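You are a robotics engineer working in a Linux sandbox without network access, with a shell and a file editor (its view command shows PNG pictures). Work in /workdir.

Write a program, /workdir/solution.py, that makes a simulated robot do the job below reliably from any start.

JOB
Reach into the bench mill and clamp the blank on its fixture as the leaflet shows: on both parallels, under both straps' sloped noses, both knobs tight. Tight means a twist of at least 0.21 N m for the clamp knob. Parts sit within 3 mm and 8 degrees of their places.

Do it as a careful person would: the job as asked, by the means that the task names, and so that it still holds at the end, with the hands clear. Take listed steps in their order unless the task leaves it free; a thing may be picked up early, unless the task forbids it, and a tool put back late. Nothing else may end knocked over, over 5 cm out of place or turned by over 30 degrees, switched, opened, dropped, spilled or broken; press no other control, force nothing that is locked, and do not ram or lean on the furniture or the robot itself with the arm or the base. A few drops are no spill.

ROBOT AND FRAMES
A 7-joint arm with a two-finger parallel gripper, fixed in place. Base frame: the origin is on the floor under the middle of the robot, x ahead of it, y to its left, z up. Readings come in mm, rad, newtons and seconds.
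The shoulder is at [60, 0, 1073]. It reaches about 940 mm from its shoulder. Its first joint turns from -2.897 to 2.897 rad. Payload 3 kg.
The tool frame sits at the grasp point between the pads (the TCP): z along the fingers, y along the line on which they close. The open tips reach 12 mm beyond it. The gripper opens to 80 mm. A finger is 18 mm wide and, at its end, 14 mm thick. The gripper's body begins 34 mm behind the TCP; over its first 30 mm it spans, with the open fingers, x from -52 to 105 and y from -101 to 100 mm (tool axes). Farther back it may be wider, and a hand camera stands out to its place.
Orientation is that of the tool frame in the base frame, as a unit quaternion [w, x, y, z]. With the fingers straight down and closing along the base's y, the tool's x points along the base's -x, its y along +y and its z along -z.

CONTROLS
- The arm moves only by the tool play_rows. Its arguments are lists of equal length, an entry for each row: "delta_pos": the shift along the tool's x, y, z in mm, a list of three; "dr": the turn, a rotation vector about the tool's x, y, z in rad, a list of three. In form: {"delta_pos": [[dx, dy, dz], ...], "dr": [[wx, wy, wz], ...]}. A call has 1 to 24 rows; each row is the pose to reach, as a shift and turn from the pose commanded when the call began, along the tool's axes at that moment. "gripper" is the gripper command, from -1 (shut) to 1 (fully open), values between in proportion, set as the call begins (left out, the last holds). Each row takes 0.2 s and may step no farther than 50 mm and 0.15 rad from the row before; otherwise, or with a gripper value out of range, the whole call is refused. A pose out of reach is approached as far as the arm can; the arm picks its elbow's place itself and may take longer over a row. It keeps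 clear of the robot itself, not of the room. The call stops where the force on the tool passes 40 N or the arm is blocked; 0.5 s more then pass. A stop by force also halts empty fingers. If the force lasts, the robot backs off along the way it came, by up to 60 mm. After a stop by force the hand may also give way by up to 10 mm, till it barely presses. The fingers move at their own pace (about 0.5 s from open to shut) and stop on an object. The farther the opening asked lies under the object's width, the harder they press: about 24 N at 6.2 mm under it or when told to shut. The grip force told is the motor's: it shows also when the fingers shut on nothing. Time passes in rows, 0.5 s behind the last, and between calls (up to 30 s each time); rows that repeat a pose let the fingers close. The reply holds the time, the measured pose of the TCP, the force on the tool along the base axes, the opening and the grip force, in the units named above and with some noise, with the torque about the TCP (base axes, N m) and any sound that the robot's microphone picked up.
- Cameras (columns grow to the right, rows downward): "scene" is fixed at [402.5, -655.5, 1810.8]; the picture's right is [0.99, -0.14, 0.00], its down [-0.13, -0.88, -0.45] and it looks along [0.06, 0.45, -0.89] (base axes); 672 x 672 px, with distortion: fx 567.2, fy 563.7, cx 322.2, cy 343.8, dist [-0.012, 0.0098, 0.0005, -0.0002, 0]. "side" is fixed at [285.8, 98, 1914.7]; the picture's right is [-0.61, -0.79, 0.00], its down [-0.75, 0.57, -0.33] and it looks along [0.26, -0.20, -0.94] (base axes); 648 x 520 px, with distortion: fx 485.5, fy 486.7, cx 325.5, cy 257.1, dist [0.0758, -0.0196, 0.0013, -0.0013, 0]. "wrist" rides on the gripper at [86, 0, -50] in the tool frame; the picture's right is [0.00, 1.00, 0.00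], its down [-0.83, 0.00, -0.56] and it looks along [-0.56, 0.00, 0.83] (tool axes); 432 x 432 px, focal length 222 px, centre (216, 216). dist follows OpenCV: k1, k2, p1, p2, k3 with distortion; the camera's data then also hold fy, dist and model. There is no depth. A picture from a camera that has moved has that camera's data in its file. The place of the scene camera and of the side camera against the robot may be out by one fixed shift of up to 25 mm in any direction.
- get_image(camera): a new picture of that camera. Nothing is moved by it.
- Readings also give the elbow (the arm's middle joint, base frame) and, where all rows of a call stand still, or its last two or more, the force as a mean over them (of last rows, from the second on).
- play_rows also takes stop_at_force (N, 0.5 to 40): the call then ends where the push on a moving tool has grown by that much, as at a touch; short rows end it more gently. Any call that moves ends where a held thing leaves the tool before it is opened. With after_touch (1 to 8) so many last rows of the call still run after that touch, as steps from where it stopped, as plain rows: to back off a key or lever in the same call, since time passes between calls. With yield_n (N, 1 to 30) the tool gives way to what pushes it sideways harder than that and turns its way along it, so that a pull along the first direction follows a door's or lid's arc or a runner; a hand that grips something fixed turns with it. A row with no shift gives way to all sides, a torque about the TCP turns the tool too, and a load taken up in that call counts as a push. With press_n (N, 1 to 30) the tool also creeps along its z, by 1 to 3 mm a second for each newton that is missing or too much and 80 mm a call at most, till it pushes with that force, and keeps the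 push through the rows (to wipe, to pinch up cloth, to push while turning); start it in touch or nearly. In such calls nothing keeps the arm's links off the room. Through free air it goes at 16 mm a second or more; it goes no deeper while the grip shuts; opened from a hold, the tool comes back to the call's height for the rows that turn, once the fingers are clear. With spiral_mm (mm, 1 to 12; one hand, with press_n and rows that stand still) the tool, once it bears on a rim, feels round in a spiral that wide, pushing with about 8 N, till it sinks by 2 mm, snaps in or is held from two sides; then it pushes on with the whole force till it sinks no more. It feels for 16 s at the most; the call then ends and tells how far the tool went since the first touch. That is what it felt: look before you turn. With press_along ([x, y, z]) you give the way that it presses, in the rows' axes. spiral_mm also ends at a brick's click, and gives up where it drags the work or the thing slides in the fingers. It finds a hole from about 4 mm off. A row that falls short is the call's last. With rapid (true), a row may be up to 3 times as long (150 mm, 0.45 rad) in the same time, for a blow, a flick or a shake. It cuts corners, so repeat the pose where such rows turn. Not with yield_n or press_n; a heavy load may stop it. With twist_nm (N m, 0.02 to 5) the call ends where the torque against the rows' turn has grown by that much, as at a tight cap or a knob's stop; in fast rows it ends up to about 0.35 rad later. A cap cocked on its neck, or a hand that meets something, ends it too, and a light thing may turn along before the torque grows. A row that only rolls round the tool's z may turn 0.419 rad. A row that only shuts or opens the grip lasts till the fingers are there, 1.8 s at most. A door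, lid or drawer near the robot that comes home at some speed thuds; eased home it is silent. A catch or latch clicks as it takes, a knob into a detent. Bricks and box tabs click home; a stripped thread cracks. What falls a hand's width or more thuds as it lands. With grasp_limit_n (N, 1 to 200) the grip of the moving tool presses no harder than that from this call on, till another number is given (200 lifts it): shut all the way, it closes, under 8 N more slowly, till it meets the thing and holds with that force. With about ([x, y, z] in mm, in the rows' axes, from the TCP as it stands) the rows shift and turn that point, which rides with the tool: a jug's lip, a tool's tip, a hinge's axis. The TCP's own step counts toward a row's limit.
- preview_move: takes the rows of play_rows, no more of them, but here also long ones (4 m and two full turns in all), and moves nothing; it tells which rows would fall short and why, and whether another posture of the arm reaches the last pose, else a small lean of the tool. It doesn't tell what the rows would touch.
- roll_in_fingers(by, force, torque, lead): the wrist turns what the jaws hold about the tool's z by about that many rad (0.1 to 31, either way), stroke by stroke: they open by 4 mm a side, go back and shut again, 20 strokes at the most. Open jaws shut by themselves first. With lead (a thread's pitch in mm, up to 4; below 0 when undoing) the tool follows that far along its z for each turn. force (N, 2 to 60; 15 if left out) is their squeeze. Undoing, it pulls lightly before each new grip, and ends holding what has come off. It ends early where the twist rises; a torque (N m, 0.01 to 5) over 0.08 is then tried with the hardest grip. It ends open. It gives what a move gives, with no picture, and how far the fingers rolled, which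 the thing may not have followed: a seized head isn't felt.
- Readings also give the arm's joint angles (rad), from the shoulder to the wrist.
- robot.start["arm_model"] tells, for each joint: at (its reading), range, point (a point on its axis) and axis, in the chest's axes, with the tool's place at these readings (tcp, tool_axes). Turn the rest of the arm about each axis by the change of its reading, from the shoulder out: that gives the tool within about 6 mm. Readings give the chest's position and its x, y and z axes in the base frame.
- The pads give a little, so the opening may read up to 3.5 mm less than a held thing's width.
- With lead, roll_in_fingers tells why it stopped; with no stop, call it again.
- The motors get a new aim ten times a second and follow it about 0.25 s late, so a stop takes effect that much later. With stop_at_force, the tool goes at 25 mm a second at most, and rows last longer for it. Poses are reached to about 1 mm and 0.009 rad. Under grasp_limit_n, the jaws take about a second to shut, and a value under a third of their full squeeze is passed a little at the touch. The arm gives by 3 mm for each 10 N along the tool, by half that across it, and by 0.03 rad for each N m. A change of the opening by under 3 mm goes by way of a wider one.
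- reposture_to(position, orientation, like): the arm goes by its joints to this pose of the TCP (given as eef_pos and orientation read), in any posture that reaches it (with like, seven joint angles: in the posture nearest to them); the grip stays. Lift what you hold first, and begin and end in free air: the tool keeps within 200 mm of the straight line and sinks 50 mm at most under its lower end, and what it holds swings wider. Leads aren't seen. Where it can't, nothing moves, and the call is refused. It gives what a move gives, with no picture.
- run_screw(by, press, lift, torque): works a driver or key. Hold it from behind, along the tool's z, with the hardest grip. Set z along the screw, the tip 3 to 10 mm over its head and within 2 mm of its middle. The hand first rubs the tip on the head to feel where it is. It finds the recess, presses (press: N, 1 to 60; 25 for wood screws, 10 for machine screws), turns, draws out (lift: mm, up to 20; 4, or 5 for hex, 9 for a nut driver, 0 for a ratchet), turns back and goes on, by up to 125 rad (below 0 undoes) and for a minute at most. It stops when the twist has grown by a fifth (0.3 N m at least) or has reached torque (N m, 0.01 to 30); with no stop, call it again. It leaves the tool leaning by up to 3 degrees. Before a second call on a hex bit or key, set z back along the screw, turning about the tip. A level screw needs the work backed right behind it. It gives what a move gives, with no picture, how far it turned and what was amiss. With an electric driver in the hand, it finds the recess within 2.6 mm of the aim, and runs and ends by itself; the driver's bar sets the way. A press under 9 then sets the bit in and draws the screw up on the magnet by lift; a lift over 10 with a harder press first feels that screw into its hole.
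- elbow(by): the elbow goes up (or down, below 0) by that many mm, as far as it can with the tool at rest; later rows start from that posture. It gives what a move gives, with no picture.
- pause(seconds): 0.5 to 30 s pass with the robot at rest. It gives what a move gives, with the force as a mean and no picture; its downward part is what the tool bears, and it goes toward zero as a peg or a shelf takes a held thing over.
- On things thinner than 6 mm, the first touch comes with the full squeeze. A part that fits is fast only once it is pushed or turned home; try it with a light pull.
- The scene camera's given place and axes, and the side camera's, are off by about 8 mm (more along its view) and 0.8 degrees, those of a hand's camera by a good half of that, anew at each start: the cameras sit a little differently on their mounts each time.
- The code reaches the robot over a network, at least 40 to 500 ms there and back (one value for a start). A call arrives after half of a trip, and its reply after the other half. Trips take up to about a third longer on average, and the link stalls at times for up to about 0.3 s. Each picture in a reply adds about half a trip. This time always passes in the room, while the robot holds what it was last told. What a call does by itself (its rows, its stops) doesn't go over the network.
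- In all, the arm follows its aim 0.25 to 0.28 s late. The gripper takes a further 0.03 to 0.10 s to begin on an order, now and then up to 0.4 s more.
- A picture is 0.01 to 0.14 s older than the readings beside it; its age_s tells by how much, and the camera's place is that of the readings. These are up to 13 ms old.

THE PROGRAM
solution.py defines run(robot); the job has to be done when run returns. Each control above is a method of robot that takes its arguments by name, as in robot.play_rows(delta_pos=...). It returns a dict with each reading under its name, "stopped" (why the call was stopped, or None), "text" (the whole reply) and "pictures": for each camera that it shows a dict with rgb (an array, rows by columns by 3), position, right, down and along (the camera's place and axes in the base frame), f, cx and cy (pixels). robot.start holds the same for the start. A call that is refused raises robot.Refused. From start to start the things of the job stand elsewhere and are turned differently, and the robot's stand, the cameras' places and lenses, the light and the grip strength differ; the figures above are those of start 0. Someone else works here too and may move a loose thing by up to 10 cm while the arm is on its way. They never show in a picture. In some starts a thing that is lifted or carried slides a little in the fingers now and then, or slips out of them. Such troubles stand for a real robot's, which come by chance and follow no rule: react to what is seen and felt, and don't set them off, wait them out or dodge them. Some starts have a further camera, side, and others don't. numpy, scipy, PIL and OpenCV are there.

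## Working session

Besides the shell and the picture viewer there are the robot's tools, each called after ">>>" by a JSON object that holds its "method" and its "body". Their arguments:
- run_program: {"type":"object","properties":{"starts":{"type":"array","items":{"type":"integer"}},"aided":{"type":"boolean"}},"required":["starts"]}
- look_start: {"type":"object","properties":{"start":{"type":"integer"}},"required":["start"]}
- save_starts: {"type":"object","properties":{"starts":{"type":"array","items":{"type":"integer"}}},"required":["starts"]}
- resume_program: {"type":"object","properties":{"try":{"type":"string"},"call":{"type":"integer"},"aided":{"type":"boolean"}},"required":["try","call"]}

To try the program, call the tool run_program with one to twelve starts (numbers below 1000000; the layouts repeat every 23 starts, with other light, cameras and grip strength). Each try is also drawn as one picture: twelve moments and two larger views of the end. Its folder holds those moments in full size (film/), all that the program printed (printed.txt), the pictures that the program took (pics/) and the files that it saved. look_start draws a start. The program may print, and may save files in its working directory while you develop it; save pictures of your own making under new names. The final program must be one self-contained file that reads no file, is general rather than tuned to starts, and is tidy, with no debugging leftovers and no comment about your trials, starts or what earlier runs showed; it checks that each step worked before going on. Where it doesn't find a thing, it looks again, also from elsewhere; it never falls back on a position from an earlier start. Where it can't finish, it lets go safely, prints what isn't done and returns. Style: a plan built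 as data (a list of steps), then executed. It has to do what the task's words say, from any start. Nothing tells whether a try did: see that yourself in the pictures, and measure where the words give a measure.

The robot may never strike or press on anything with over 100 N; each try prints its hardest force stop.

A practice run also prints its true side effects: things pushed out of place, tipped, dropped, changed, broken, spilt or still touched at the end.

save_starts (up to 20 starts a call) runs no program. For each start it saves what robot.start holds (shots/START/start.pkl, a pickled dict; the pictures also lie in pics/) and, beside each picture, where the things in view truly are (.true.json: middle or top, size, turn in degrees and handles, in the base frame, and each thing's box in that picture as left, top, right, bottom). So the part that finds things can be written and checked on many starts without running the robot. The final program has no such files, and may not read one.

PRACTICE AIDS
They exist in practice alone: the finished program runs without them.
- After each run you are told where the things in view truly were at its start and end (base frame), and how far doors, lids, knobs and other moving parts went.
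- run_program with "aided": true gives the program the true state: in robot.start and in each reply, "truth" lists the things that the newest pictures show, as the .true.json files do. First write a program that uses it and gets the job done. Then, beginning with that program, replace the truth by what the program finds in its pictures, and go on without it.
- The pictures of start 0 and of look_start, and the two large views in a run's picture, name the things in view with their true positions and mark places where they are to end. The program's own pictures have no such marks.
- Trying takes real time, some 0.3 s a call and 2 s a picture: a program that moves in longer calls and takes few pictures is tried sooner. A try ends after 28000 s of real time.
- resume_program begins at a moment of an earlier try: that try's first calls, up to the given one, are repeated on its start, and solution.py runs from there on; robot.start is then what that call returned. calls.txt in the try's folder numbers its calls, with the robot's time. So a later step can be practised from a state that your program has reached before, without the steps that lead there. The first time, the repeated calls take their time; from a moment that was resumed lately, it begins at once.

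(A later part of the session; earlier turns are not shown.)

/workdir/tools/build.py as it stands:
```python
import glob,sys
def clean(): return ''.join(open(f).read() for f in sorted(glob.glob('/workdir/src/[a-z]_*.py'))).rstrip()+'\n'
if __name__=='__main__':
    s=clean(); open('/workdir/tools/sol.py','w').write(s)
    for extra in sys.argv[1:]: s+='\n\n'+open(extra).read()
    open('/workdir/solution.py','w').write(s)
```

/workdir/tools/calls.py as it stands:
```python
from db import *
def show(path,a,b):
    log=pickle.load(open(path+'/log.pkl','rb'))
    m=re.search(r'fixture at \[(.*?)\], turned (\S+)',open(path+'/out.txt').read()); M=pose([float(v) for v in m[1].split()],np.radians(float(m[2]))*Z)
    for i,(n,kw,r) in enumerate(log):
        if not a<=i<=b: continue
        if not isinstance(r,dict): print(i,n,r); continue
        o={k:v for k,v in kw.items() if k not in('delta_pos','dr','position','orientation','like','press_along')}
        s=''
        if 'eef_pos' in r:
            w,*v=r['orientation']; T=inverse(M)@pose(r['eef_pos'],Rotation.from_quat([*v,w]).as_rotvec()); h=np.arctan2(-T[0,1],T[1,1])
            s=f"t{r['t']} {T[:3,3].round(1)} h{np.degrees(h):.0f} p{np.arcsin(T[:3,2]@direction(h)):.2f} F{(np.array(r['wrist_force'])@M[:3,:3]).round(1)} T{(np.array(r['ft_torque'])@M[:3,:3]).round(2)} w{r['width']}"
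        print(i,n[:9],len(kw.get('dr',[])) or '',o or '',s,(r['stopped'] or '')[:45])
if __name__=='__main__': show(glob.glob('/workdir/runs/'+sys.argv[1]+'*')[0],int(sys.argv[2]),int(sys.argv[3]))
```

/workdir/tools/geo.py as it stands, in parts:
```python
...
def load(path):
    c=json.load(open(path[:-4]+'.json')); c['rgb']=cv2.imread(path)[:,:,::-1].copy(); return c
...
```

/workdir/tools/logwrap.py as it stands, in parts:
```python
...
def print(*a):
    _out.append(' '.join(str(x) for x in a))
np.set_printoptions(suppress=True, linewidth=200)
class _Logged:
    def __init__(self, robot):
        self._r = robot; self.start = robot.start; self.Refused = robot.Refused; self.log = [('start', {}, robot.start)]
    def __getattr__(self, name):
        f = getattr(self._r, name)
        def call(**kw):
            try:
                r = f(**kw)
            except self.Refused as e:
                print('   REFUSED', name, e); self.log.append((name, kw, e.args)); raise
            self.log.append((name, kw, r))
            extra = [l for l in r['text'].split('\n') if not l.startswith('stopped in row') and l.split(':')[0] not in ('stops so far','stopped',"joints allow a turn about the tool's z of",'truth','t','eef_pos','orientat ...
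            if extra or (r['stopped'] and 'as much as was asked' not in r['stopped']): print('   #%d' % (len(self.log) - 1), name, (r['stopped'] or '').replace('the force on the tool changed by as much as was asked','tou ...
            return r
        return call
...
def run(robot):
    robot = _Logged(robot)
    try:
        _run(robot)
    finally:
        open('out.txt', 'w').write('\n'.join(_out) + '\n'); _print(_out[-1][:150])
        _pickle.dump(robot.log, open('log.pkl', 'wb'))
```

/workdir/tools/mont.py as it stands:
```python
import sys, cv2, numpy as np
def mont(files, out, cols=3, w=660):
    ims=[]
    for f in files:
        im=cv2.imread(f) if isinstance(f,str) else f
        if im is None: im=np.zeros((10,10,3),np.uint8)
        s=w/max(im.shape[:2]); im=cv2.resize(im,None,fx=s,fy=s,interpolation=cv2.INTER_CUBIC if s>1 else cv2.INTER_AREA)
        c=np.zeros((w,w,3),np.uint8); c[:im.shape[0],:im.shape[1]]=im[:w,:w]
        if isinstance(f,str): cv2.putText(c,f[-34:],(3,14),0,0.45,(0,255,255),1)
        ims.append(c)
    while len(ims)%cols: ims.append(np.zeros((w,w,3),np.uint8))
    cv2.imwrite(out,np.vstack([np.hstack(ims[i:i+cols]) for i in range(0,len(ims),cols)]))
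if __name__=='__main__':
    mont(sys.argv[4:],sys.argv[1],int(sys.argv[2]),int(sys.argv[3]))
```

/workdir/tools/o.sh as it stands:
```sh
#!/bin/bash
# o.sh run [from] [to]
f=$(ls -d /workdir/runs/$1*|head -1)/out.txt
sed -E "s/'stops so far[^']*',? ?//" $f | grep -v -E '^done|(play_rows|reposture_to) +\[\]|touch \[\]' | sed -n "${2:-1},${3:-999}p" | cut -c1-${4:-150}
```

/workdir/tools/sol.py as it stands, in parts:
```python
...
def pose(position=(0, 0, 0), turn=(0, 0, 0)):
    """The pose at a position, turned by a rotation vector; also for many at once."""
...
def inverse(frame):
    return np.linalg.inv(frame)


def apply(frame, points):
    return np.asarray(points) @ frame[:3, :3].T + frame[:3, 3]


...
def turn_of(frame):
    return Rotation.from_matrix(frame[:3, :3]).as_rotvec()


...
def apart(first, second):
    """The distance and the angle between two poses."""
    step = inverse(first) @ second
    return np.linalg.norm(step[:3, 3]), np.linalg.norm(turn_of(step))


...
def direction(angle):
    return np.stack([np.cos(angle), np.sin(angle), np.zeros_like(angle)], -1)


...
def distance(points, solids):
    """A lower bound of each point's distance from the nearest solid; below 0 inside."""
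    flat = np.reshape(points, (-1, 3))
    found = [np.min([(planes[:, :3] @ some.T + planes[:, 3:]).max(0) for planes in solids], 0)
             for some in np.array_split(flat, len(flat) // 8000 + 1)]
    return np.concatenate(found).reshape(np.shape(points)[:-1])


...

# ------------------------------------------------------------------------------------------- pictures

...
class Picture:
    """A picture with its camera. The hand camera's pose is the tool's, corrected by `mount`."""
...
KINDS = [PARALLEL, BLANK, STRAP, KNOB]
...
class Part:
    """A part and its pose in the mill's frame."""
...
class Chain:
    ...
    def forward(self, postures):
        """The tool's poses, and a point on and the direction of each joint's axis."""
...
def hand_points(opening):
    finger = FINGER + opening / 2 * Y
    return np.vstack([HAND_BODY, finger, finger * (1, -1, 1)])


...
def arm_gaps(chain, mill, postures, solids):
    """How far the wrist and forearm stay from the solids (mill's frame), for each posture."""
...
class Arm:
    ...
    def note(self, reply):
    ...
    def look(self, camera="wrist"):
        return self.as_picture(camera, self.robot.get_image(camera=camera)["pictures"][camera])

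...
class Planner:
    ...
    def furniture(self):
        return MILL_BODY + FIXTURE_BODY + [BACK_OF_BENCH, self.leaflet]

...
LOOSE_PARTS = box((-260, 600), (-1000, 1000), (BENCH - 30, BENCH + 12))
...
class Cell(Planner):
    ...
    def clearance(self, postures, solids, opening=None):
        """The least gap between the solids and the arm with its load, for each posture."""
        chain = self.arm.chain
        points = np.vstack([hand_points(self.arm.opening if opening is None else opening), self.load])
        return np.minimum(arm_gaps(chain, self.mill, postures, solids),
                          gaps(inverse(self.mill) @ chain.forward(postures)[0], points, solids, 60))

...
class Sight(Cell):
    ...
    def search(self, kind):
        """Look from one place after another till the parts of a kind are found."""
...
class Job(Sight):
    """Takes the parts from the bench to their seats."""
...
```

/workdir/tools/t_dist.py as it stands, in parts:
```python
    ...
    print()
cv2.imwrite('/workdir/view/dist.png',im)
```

```bash
cd /workdir/tools; sed -i 's#f=$(ls -d /workdir/runs/$1\*|head -1)#f=/workdir/runs/$1#' o.sh; ./o.sh 013_start2 | tail -6; ./o.sh 013_start13 | grep -A4 -m1 'drag knob'; ls ../runs/013_start19/pics | grep png | sed -n 29,36p | tr '\n' ' '; cat > pic.py <<'E'
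"""pic.py out cols width run:call ... : montage of the wrist pictures taken at (or last before) these calls"""
import sys,pickle,cv2,numpy as np
from mont import mont
logs={};ims=[]
for a in sys.argv[4:]:
    if ':' in a: run,c=a.split(':')
    else: c=a
    log=logs.setdefault(run,None) or pickle.load(open(f'/workdir/runs/{run}/log.pkl','rb')); logs={run:log}
    i=int(c) if int(c)>=0 else len(log)+int(c)
    while not(log[i][0]=='get_image'): i-=1
    im=np.ascontiguousarray(list(log[i][2]['pictures'].values())[0]['rgb'][...,2::-1]); cv2.putText(im,f'{run}:{i}',(3,12),0,.4,(0,255,255)); ims.append(im)
mont(ims,'/workdir/view/'+sys.argv[1],int(sys.argv[2]),int(sys.argv[3]))
E
python3 pic.py a.png 3 480 013_start19:111 115 013_start3:99 013_start13:-1 -9 013_start2:-1
```

```text
   gripped 23.9 32.3 [-1.1 -0.1 -1.1] [-0.   0.5 -0.2] 0.67
   brought 23.6 [ 1.   0.  -2.7] [-0.  -1.3 -0. ] 0.52
   lowered [-0.5 -0.5 -1.3] [-0.   0.2 -0. ] [-0.1, -0.6, -0.2]
   held for 17.7
   seen [-0.2 -0.4 -0. ] [ 0.1  0.5 -0.2] 0.85
stopped: no strap can be reached; not done: second strap on its stud, first knob tight, second knob tight
drag knob [  86. -226.  -87.] [ -52. -307.  -87.] 65 w 0.0 t 398.3
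   refined [-0.   0.6  0. ] [-0.   0.  -3.6] 0.71
drag knob [  86. -226.  -87.] [ -63. -359.  -87.] 67 w 0.0 t 409.8
   refined [-0.2  0.2 -0. ] [-0. -0.  2.] 0.71
   touched [-0.7 -0.7 -1. ] [-0.  -0.2 -0. ]
119_wrist.png 125_wrist.png 132_wrist.png 136_wrist.png 141_wrist.png 144_wrist.png 149_wrist.png 153_wrist.png 
```

View /workdir/view/a.png

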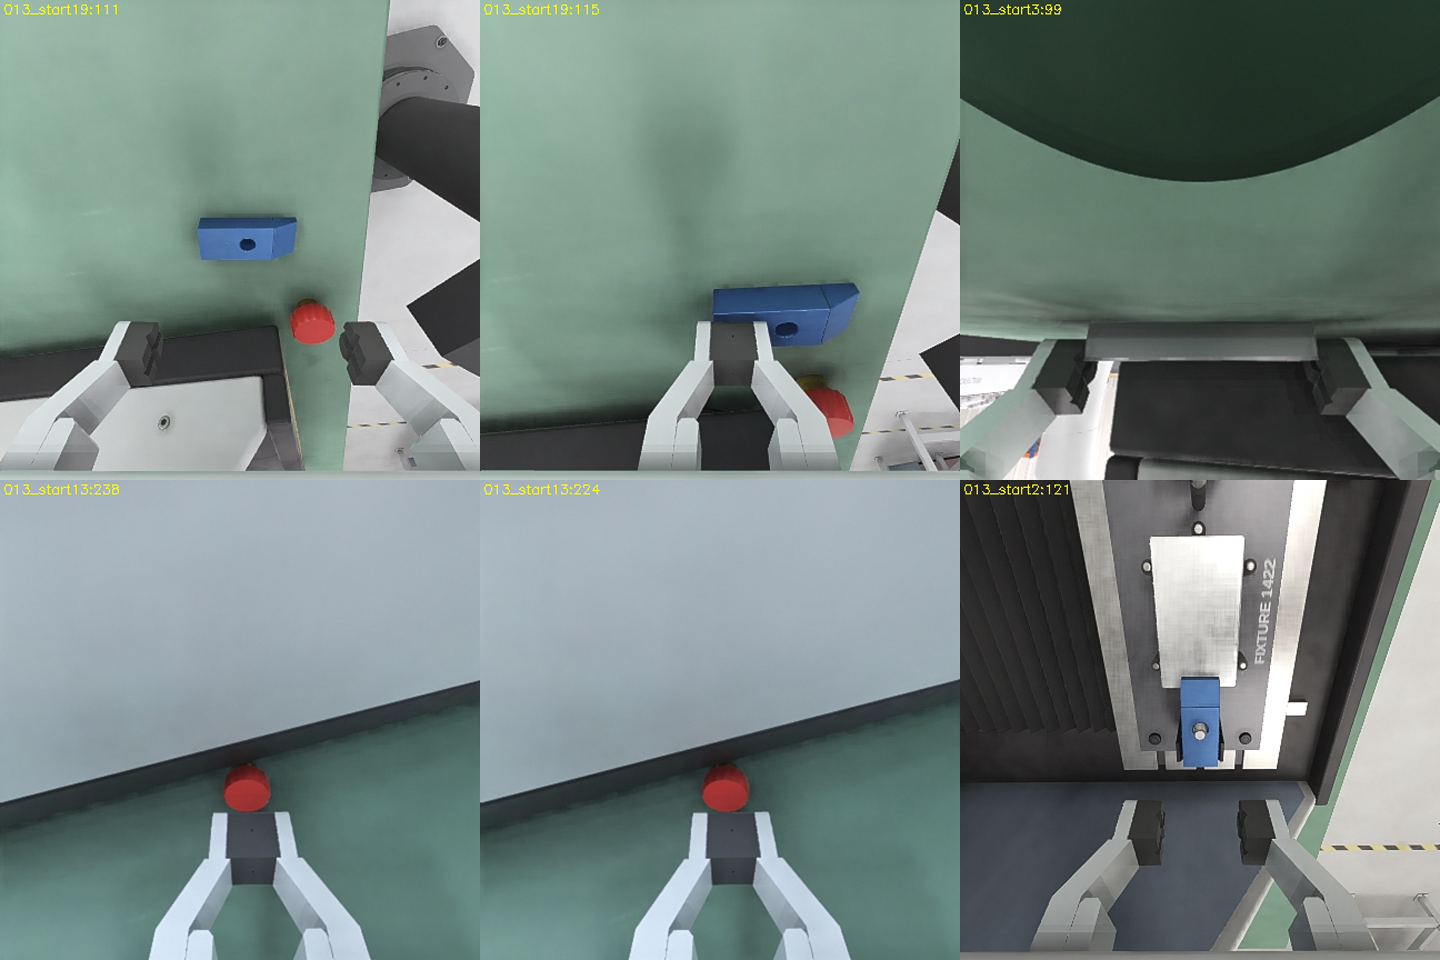

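```bash
cd /workdir; python3 - <<'E'
s=open('tools/logwrap.py').read()
s=s.replace("class _Logged:","""_jobs, _states = [], {}
_init = Job.__init__
def _new(self, robot):
    _init(self, robot); _jobs.append(self)
Job.__init__ = _new
def _snap(i):
    for j in _jobs[:1]:
        P = lambda ps: [(KINDS.index(p.kind), p.frame.copy(), p.score, p.range) for p in ps]
        _states[i] = dict(mill=j.mill, leaflet=j.leaflet, load=j.load, loose=P(j.loose), seated=P(j.seated), mount=j.arm.mount.copy(), line=len(_out))
class _Logged:""")
s=s.replace("        def call(**kw):\n","        def call(**kw):\n            _snap(len(self.log))\n")
s=s.replace("        _pickle.dump(robot.log","        _snap(len(robot.log)); _pickle.dump(_states, open('states.pkl', 'wb'))\n        _pickle.dump(robot.log")
open('tools/logwrap.py','w').write(s)
E
cat >> tools/db.py <<'E'
np.set_printoptions(suppress=True,linewidth=200,precision=2)
class Dummy:
    class Refused(Exception): pass
    def __init__(self,start): self.start=start
def load(run): return pickle.load(open(f'/workdir/runs/{run}/log.pkl','rb'))
def restore(run,call=None,log=None):
    """the job as it stood just before this call"""
    import os
    log=log or load(run); call=len(log) if call is None else call
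    j=Job(Dummy(log[0][2])); f=f'/workdir/runs/{run}/states.pkl'
    if os.path.exists(f):
        st=pickle.load(open(f,'rb'))[call]; P=lambda ps:[Part(KINDS[k],*r) for k,*r in ps]
        j.mill,j.leaflet,j.load,j.loose,j.seated=st['mill'],st['leaflet'],st['load'],P(st['loose']),P(st['seated']); j.arm.mount[:]=st['mount']
    else:
        m=re.search(r'fixture at \[(.*?)\], turned (\S+)',open(f'/workdir/runs/{run}/out.txt').read()); j.mill=pose([float(v) for v in m[1].split()],np.radians(float(m[2]))*Z)
        j.leaflet=pickle.load(open('/workdir/tools/leaflets.pkl','rb'))[int(run.split('start')[1])%23]
    j.arm.note([r for _,_,r in log[:call] if isinstance(r,dict) and 'eef_pos' in r][-1]); j.log=log
    return j
def pic_at(j,i):
    last=[r for _,_,r in j.log[:i] if isinstance(r,dict) and 'eef_pos' in r][-1]
    return Picture(j.log[i][2]['pictures']['wrist'],np.array(last['eef_pos']),j.arm.mount,last['width'])
def things(j,i,name=''):
    T=j.log[i][2]['truth']; T=T['things'] if isinstance(T,dict) else T
    return [(t['name'],apply(inverse(j.mill),t['centre']).round(1).tolist(),round(t['yaw']-np.degrees(turn_of(j.mill)[2])),t.get('tilt')) for t in T if name in t['name']]
def hp(T):
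    h=np.arctan2(-T[0,1],T[1,1]); return f'{T[:3,3].round()} h{np.degrees(h):.0f} p{np.arcsin(T[:3,2]@direction(h)):.2f} r{np.arcsin(T[2,1]):.2f}'
def quat_pose(p,q): w,*v=q; return pose(p,Rotation.from_quat([*v,w]).as_rotvec())
E
cd tools; python3 build.py logwrap.py; cat > /tmp/d.py <<'E'
from db import *
j=restore('013_start3'); L=j.log
for i in (100,101,102):
    n,kw,r=L[i]; print(i,np.array(r['joint angles']),np.array(kw.get('like',[])), hp(inverse(j.mill)@quat_pose(kw['position'],kw['orientation'])) if 'position' in kw else '',r['t'])
q0,q1=np.array(L[101][2]['joint angles']),np.array(L[102][1]['like'])
qs=np.linspace(q0,q1,11); print(j.clearance(qs,j.furniture)); print([hp(inverse(j.mill)@T) for T in j.chain.forward(qs)[0][:4]])
print('stop',j.clearance(j.arm.joints[None],j.furniture),arm_gaps(j.chain,j.mill,j.arm.joints[None],j.furniture))
j=restore('013_start13'); L=j.log
for i,(n,kw,r) in enumerate(L):
    if isinstance(r,dict) and 397<r.get('t',0)<440 and n=='play_rows': print(i,kw.get('press_n'),hp(inverse(j.mill)@quat_pose(r['eef_pos'],r['orientation'])),[t[1:] for t in things(j,i,'knob') if t[1][2]<0])
j=restore('013_start18'); print(hp(j.hand),j.arm.joints,j.clearance(j.arm.joints[None],j.furniture+[LOOSE_PARTS]),[j.clearance(j.arm.joints[None],[s])[0].round() for s in j.furniture[-2:]])
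E
PYTHONPATH=$PYTHONPATH:. timeout 100 python3 /tmp/d.py; ./o.sh 013_start18 | tail -4
```

```text
100 [ 0.9   0.98  0.07  1.15 -0.24  1.49 -3.44] []  150.6
101 [ 0.92  0.83  0.06  1.12 -0.22  1.66 -3.48] [ 0.95  0.84  0.    1.12 -0.18  1.66 -3.5 ] [-93. 266.  95.] h-104 p0.50 r0.00 151.9
102 [ 0.74  0.68  0.21  1.49 -0.15  1.18 -3.01] [ 1.19  0.88  0.    1.46 -1.    1.23 -0.86] [-129.  325.   -7.] h150 p-0.93 r0.00 153.9
[30.56 20.61 19.82 20.72 22.2  25.65 30.88 37.78 46.14 48.33 46.29]
['[-94. 266.  95.] h-104 p0.50 r0.00', '[-93. 268.  82.] h-113 p0.49 r0.20', '[-92. 270.  70.] h-123 p0.43 r0.38', '[-93. 274.  59.] h-135 p0.29 r0.54']
stop [-2.72] [48.09]
142 None [ -2.  62. 144.] h-23 p0.01 r-0.01 [([86.3, -225.9, -87.2], -82, 0)]
144 None [ -1.  62. 144.] h-23 p0.01 r-0.01 [([86.3, -225.9, -87.2], -82, 0)]
150 None [  76. -272.   -1.] h-116 p-1.15 r0.09 [([86.3, -225.9, -87.2], -82, 0)]
153 None [  90. -247.  -46.] h-113 p-1.14 r0.08 [([86.3, -225.9, -87.2], -82, 0)]
154 None [  95. -238.  -55.] h-113 p-1.14 r0.08 [([86.3, -225.9, -87.2], -82, 0)]
155 None [  94. -238.  -61.] h-113 p-1.14 r0.08 [([86.3, -225.9, -88.2], -82, 0)]
156 8.0 [  19. -305.  -71.] h-113 p-1.14 r0.09 [([77.1, -229.4, -86.2], -60, 61)]
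157 8.0 [ -53. -369.  -71.] h-113 p-1.13 r0.09 [([77.1, -229.4, -86.2], -60, 61)]
158 None [ -56. -371.  -67.] h-114 p-1.15 r0.08 [([77.1, -229.4, -86.2], -60, 61)]
159 None [ -69. -403.  -15.] h-113 p-1.15 r0.08 [([77.1, -229.4, -86.2], -60, 61)]
161 None [ -69. -403.  -15.] h-113 p-1.15 r0.08 [([77.1, -229.4, -86.2], -60, 61)]
164 None [  74. -246.  -43.] h-104 p-0.95 r0.00 [([77.1, -229.4, -86.2], -60, 61)]
165 None [  75. -239.  -56.] h-104 p-0.95 r0.00 [([76.4, -227.3, -86.2], -59, 61)]
[   6. -509.  -13.] h-130 p-0.00 r-0.00 [-0.47  0.62 -0.03  1.84  0.03  0.68  1.75] [60.] [np.float64(60.0), np.float64(60.0)]
seat strap [   5. -510.  -93.] [ 0. 62. 47.] 4 w 24.0 t 205.3
   refined [-0.7  1.3 -0. ] [-0.   0.   0.2] 0.82
   gripped 23.8 24.3 [ 1.   0.2 -1.3] [-0.  -0.1 -0.1] 0.87
stopped: no free way for the arm; not done: first strap on its stud, second strap on its stud, first knob tight, second knob tight
```

```bash
cd /workdir/tools; cat > /tmp/d.py <<'E'
from db import *
D=[];Q=[]
for run in ('013_start3','013_start19','013_start21','013_start13'):
    L=load(run); last=None
    for i,(n,kw,r) in enumerate(L):
        if not isinstance(r,dict):
            print(run,i,'refused',np.array(last['joint angles']),np.array(kw['like'])); continue
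        if 'eef_pos' not in r: continue
        q=np.array(r['joint angles'])
        if n=='reposture_to' and not r['stopped']:
            d=abs(q-kw['like']).max(); D.append((d,abs(q-last['joint angles']).max(),np.linalg.norm(np.subtract(r['eef_pos'],last['eef_pos'])),r['t']-last['t']))
            if d>0.12: print(run,i,np.array(last['joint angles']),q,np.array(kw['like']))
        if n=='play_rows' and abs(q[2]-last['joint angles'][2])>0.1: print('   rows',run,i,len(kw['dr']),np.array(last['joint angles']),q)
        last=r
D=np.array(D); print(len(D),np.percentile(D[:,0],[50,90,99]))
E
PYTHONPATH=$PYTHONPATH:. timeout 100 python3 /tmp/d.py | cut -c1-190 | head -50
```

```text
013_start19 49 [ 1.57  0.13 -0.01  1.98  0.01  1.03 -0.74] [ 1.24 -0.01 -0.14  2.48 -0.78  0.23 -2.1 ] [ 1.1  -0.01  0.    2.49 -0.79  0.22 -2.09]
013_start19 60 [ 1.04  0.13  0.02  2.44 -1.22  0.16 -1.68] [ 1.46  0.13  0.15  2.15 -0.03  0.86 -3.56] [ 1.61  0.13  0.    2.15  0.    0.86 -3.58]
   rows 013_start19 123 3 [ 0.37  0.08 -0.03  2.96 -0.54 -0.15 -2.93] [ 0.55  0.25 -0.16  2.93 -0.38 -0.29 -3.05]
   rows 013_start19 127 7 [ 0.6   0.42 -0.18  2.87 -0.34 -0.4  -3.06] [ 0.37  0.08 -0.04  2.96 -0.59 -0.16 -2.9 ]
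013_start19 128 refused [ 0.37  0.08 -0.04  2.96 -0.59 -0.16 -2.9 ] [ 0.73 -0.35  0.    2.53  0.    0.97 -3.1 ]
   rows 013_start19 129 4 [ 0.37  0.08 -0.04  2.96 -0.59 -0.16 -2.9 ] [ 0.05 -0.04  0.4   2.85 -0.36  0.12 -3.01]
   rows 013_start19 154 5 [0.53 0.16 0.02 2.65 0.86 0.24 1.49] [0.43 0.36 0.15 2.56 1.15 0.13 1.2 ]
   rows 013_start19 158 4 [0.39 0.41 0.19 2.53 1.23 0.1  1.13] [0.52 0.14 0.01 2.68 0.85 0.23 1.49]
013_start21 325 [-0.91 -0.21 -0.09  2.95 -0.04  0.4  -3.06] [-0.93  0.03 -0.12  2.81  1.09  0.58 -2.57] [-1.05  0.03  0.    2.81  1.08  0.57 -2.56]
   rows 013_start21 327 3 [-0.93  0.03 -0.12  2.81  1.09  0.58 -2.57] [-1.02  0.17  0.01  2.76  1.25  0.53 -2.71]
013_start21 411 [-0.89  0.15 -0.04  2.62  0.76  0.56  0.74] [-0.88 -0.03 -0.17  2.62  0.    0.55  1.53] [-1.05 -0.03  0.    2.62  0.    0.55  1.53]
247 [0.03 0.06 0.13]
```

```bash
cd /workdir/tools; cat > /tmp/d.py <<'E'
from db import *
j=restore('013_start3'); L=j.log; print(hp(j.hand)); print(L[102][2]['text'][:200])
A=quat_pose(L[101][2]['eef_pos'],L[101][2]['orientation']); B=quat_pose(L[102][1]['position'],L[102][1]['orientation']); S=inverse(A)@B
q0,q1=np.array(L[101][2]['joint angles']),np.array(L[102][1]['like'])
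for f in (.1,.15,.2,.25,.3,.35):
    C=A@pose(f*S[:3,3],f*turn_of(S)); J=j.chain.forward((q0+f*(q1-q0))[None])[0][0]
    print(f,hp(inverse(j.mill)@C),np.round(apart(C,j.arm.tool),2),'|',hp(inverse(j.mill)@J),np.round(apart(J,j.arm.tool),2))
pts=hand_points(75.5); P=apply(j.hand,pts); d=distance(P,j.furniture); print(pts[d.argmin()],P[d.argmin()],d.min())
j=restore('013_start21'); L=j.log; print([ (i,L[i][0]) for i in range(262,266)])
E
PYTHONPATH=$PYTHONPATH:. timeout 100 python3 /tmp/d.py | cut -c1-190; python3 calls.py 013_start21 262 265;  python3 calls.py 013_start3 40 48 | cut -c1-120; python3 calls.py 013_start21 44 50 | cut -c1-120
```

```text
[-91. 279.  67.] h-131 p0.18 r0.01
t: 153.9
eef_pos: [479.0, 529.2, 908.0]
orientation: [0.044, 0.906, 0.414, -0.081]
wrist_force: [1.8, 1.7, -1.9]
ft_torque: [-0.15, 0.08, 0.29]
width: 75.5
grasp_force: 30.8
joint angles: [0.737, 0.67
0.1 [-97. 272.  85.] h-113 p0.39 r0.12 [20.58  0.38] | [-93. 268.  82.] h-113 p0.49 r0.20 [19.14  0.45]
0.15 [-99. 275.  80.] h-117 p0.33 r0.18 [15.83  0.31] | [-93. 269.  76.] h-118 p0.47 r0.29 [13.89  0.43]
0.2 [-100.  278.   75.] h-122 p0.27 r0.23 [12.41  0.27] | [-92. 270.  70.] h-123 p0.43 r0.38 [9.64 0.45]
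0.25 [-102.  281.   70.] h-128 p0.20 r0.27 [11.55  0.26] | [-92. 272.  65.] h-129 p0.37 r0.47 [7.71 0.49]
0.3 [-104.  284.   65.] h-133 p0.12 r0.31 [13.74  0.3 ] | [-93. 274.  59.] h-135 p0.29 r0.54 [9.36 0.55]
0.35 [-106.  287.   60.] h-139 p0.04 r0.33 [17.89  0.37] | [-93. 276.  54.] h-142 p0.20 r0.60 [13.22  0.62]
[-21. 101. -36.] [-24.43 202.88 107.31] -3.863089001710307
[(262, 'play_rows'), (263, 'play_rows'), (264, 'play_rows'), (265, 'get_image')]
262 play_rows 3  t424.8 [-155.1 -288.9  -48. ] h72 p-0.00 F[0.6 0.1 0. ] T[0.01 0.01 0.01] w75.0 
263 play_rows 10 {'stop_at_force': 4.0} t427.4 [-155.5 -288.4  -82.5] h72 p-0.00 F[-0.3  0.3  0.4] T[ 0.02 -0.02  0.  ] w75.0 
264 play_rows 3 {'gripper': -1.0} t428.9 [-153.7 -288.9  -74.3] h72 p0.00 F[ 0.8 -2.9  5.9] T[-0.03  0.24  0.06] w45.3 stopped in row 3: the force on the tool passe
265 get_image  {'camera': 'wrist'}  
40 reposture   t64.2 [-110.4  215.2  199.9] h120 p-0.00 F[ 0.1  0.2 -0.4] T[ 0.02 -0.01 -0.02] w0.2 
41 reposture   t66.9 [-14.3 278.7   0.6] h120 p-0.95 F[-0.1  0.7  0.8] T[ 0.01  0.02 -0.02] w0.2 
42 get_image  {'camera': 'wrist'}  
43 play_rows 3 {'gripper': -1.0} t70.5 [-14.3 278.7   0.6] h120 p-0.94 F[ 0.  -1.3  0.1] T[-0.01  0.01  0.05] w0.2 
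44 reposture   t72.0 [ -3.8 283.5   4.9] h120 p-0.76 F[-0.2 -0.4 -0.6] T[-0.02 -0.04 -0.02] w0.2 
45 get_image  {'camera': 'wrist'}  
46 play_rows 4  t73.9 [  4.7 266.5 -42.6] h120 p-0.76 F[ 0.3 -0.8 -0.1] T[0.03 0.01 0.  ] w0.2 
47 play_rows 2  t74.9 [  8.2 260.4 -55.4] h120 p-0.76 F[0.8 0.1 0.5] T[ 0.    0.01 -0.02] w0.2 
48 play_rows 9 {'stop_at_force': 2} t76.9 [  8.9 260.3 -62.2] h120 p-0.76 F[-0.2  0.   0.5] T[-0.02 -0.03  0.02] w0.2 st
44 get_image  {'camera': 'wrist'}  
45 reposture   t62.0 [-19.4  69.4 135.6] h-29 p-0.16 F[-0.   0.1 -0.2] T[0. 0. 0.] w80.2 
46 get_image  {'camera': 'wrist'}  
47 reposture   t65.5 [-39.5  48.9 119.4] h90 p-0.10 F[ 0.4 -0.5  0. ] T[0.04 0.02 0.01] w80.2 
48 get_image  {'camera': 'wrist'}  
49 reposture   t66.6 [ 0.2  9.7 89.2] h90 p-0.20 F[ 0.4 -0.5  0.7] T[ 0.05  0.01 -0.01] w80.2 
50 get_image  {'camera': 'wrist'}  
```

```bash
cd /workdir/tools; python3 pic.py a.png 3 560 013_start21:38 40 42 44 46 2
```

```text
(no output)
```

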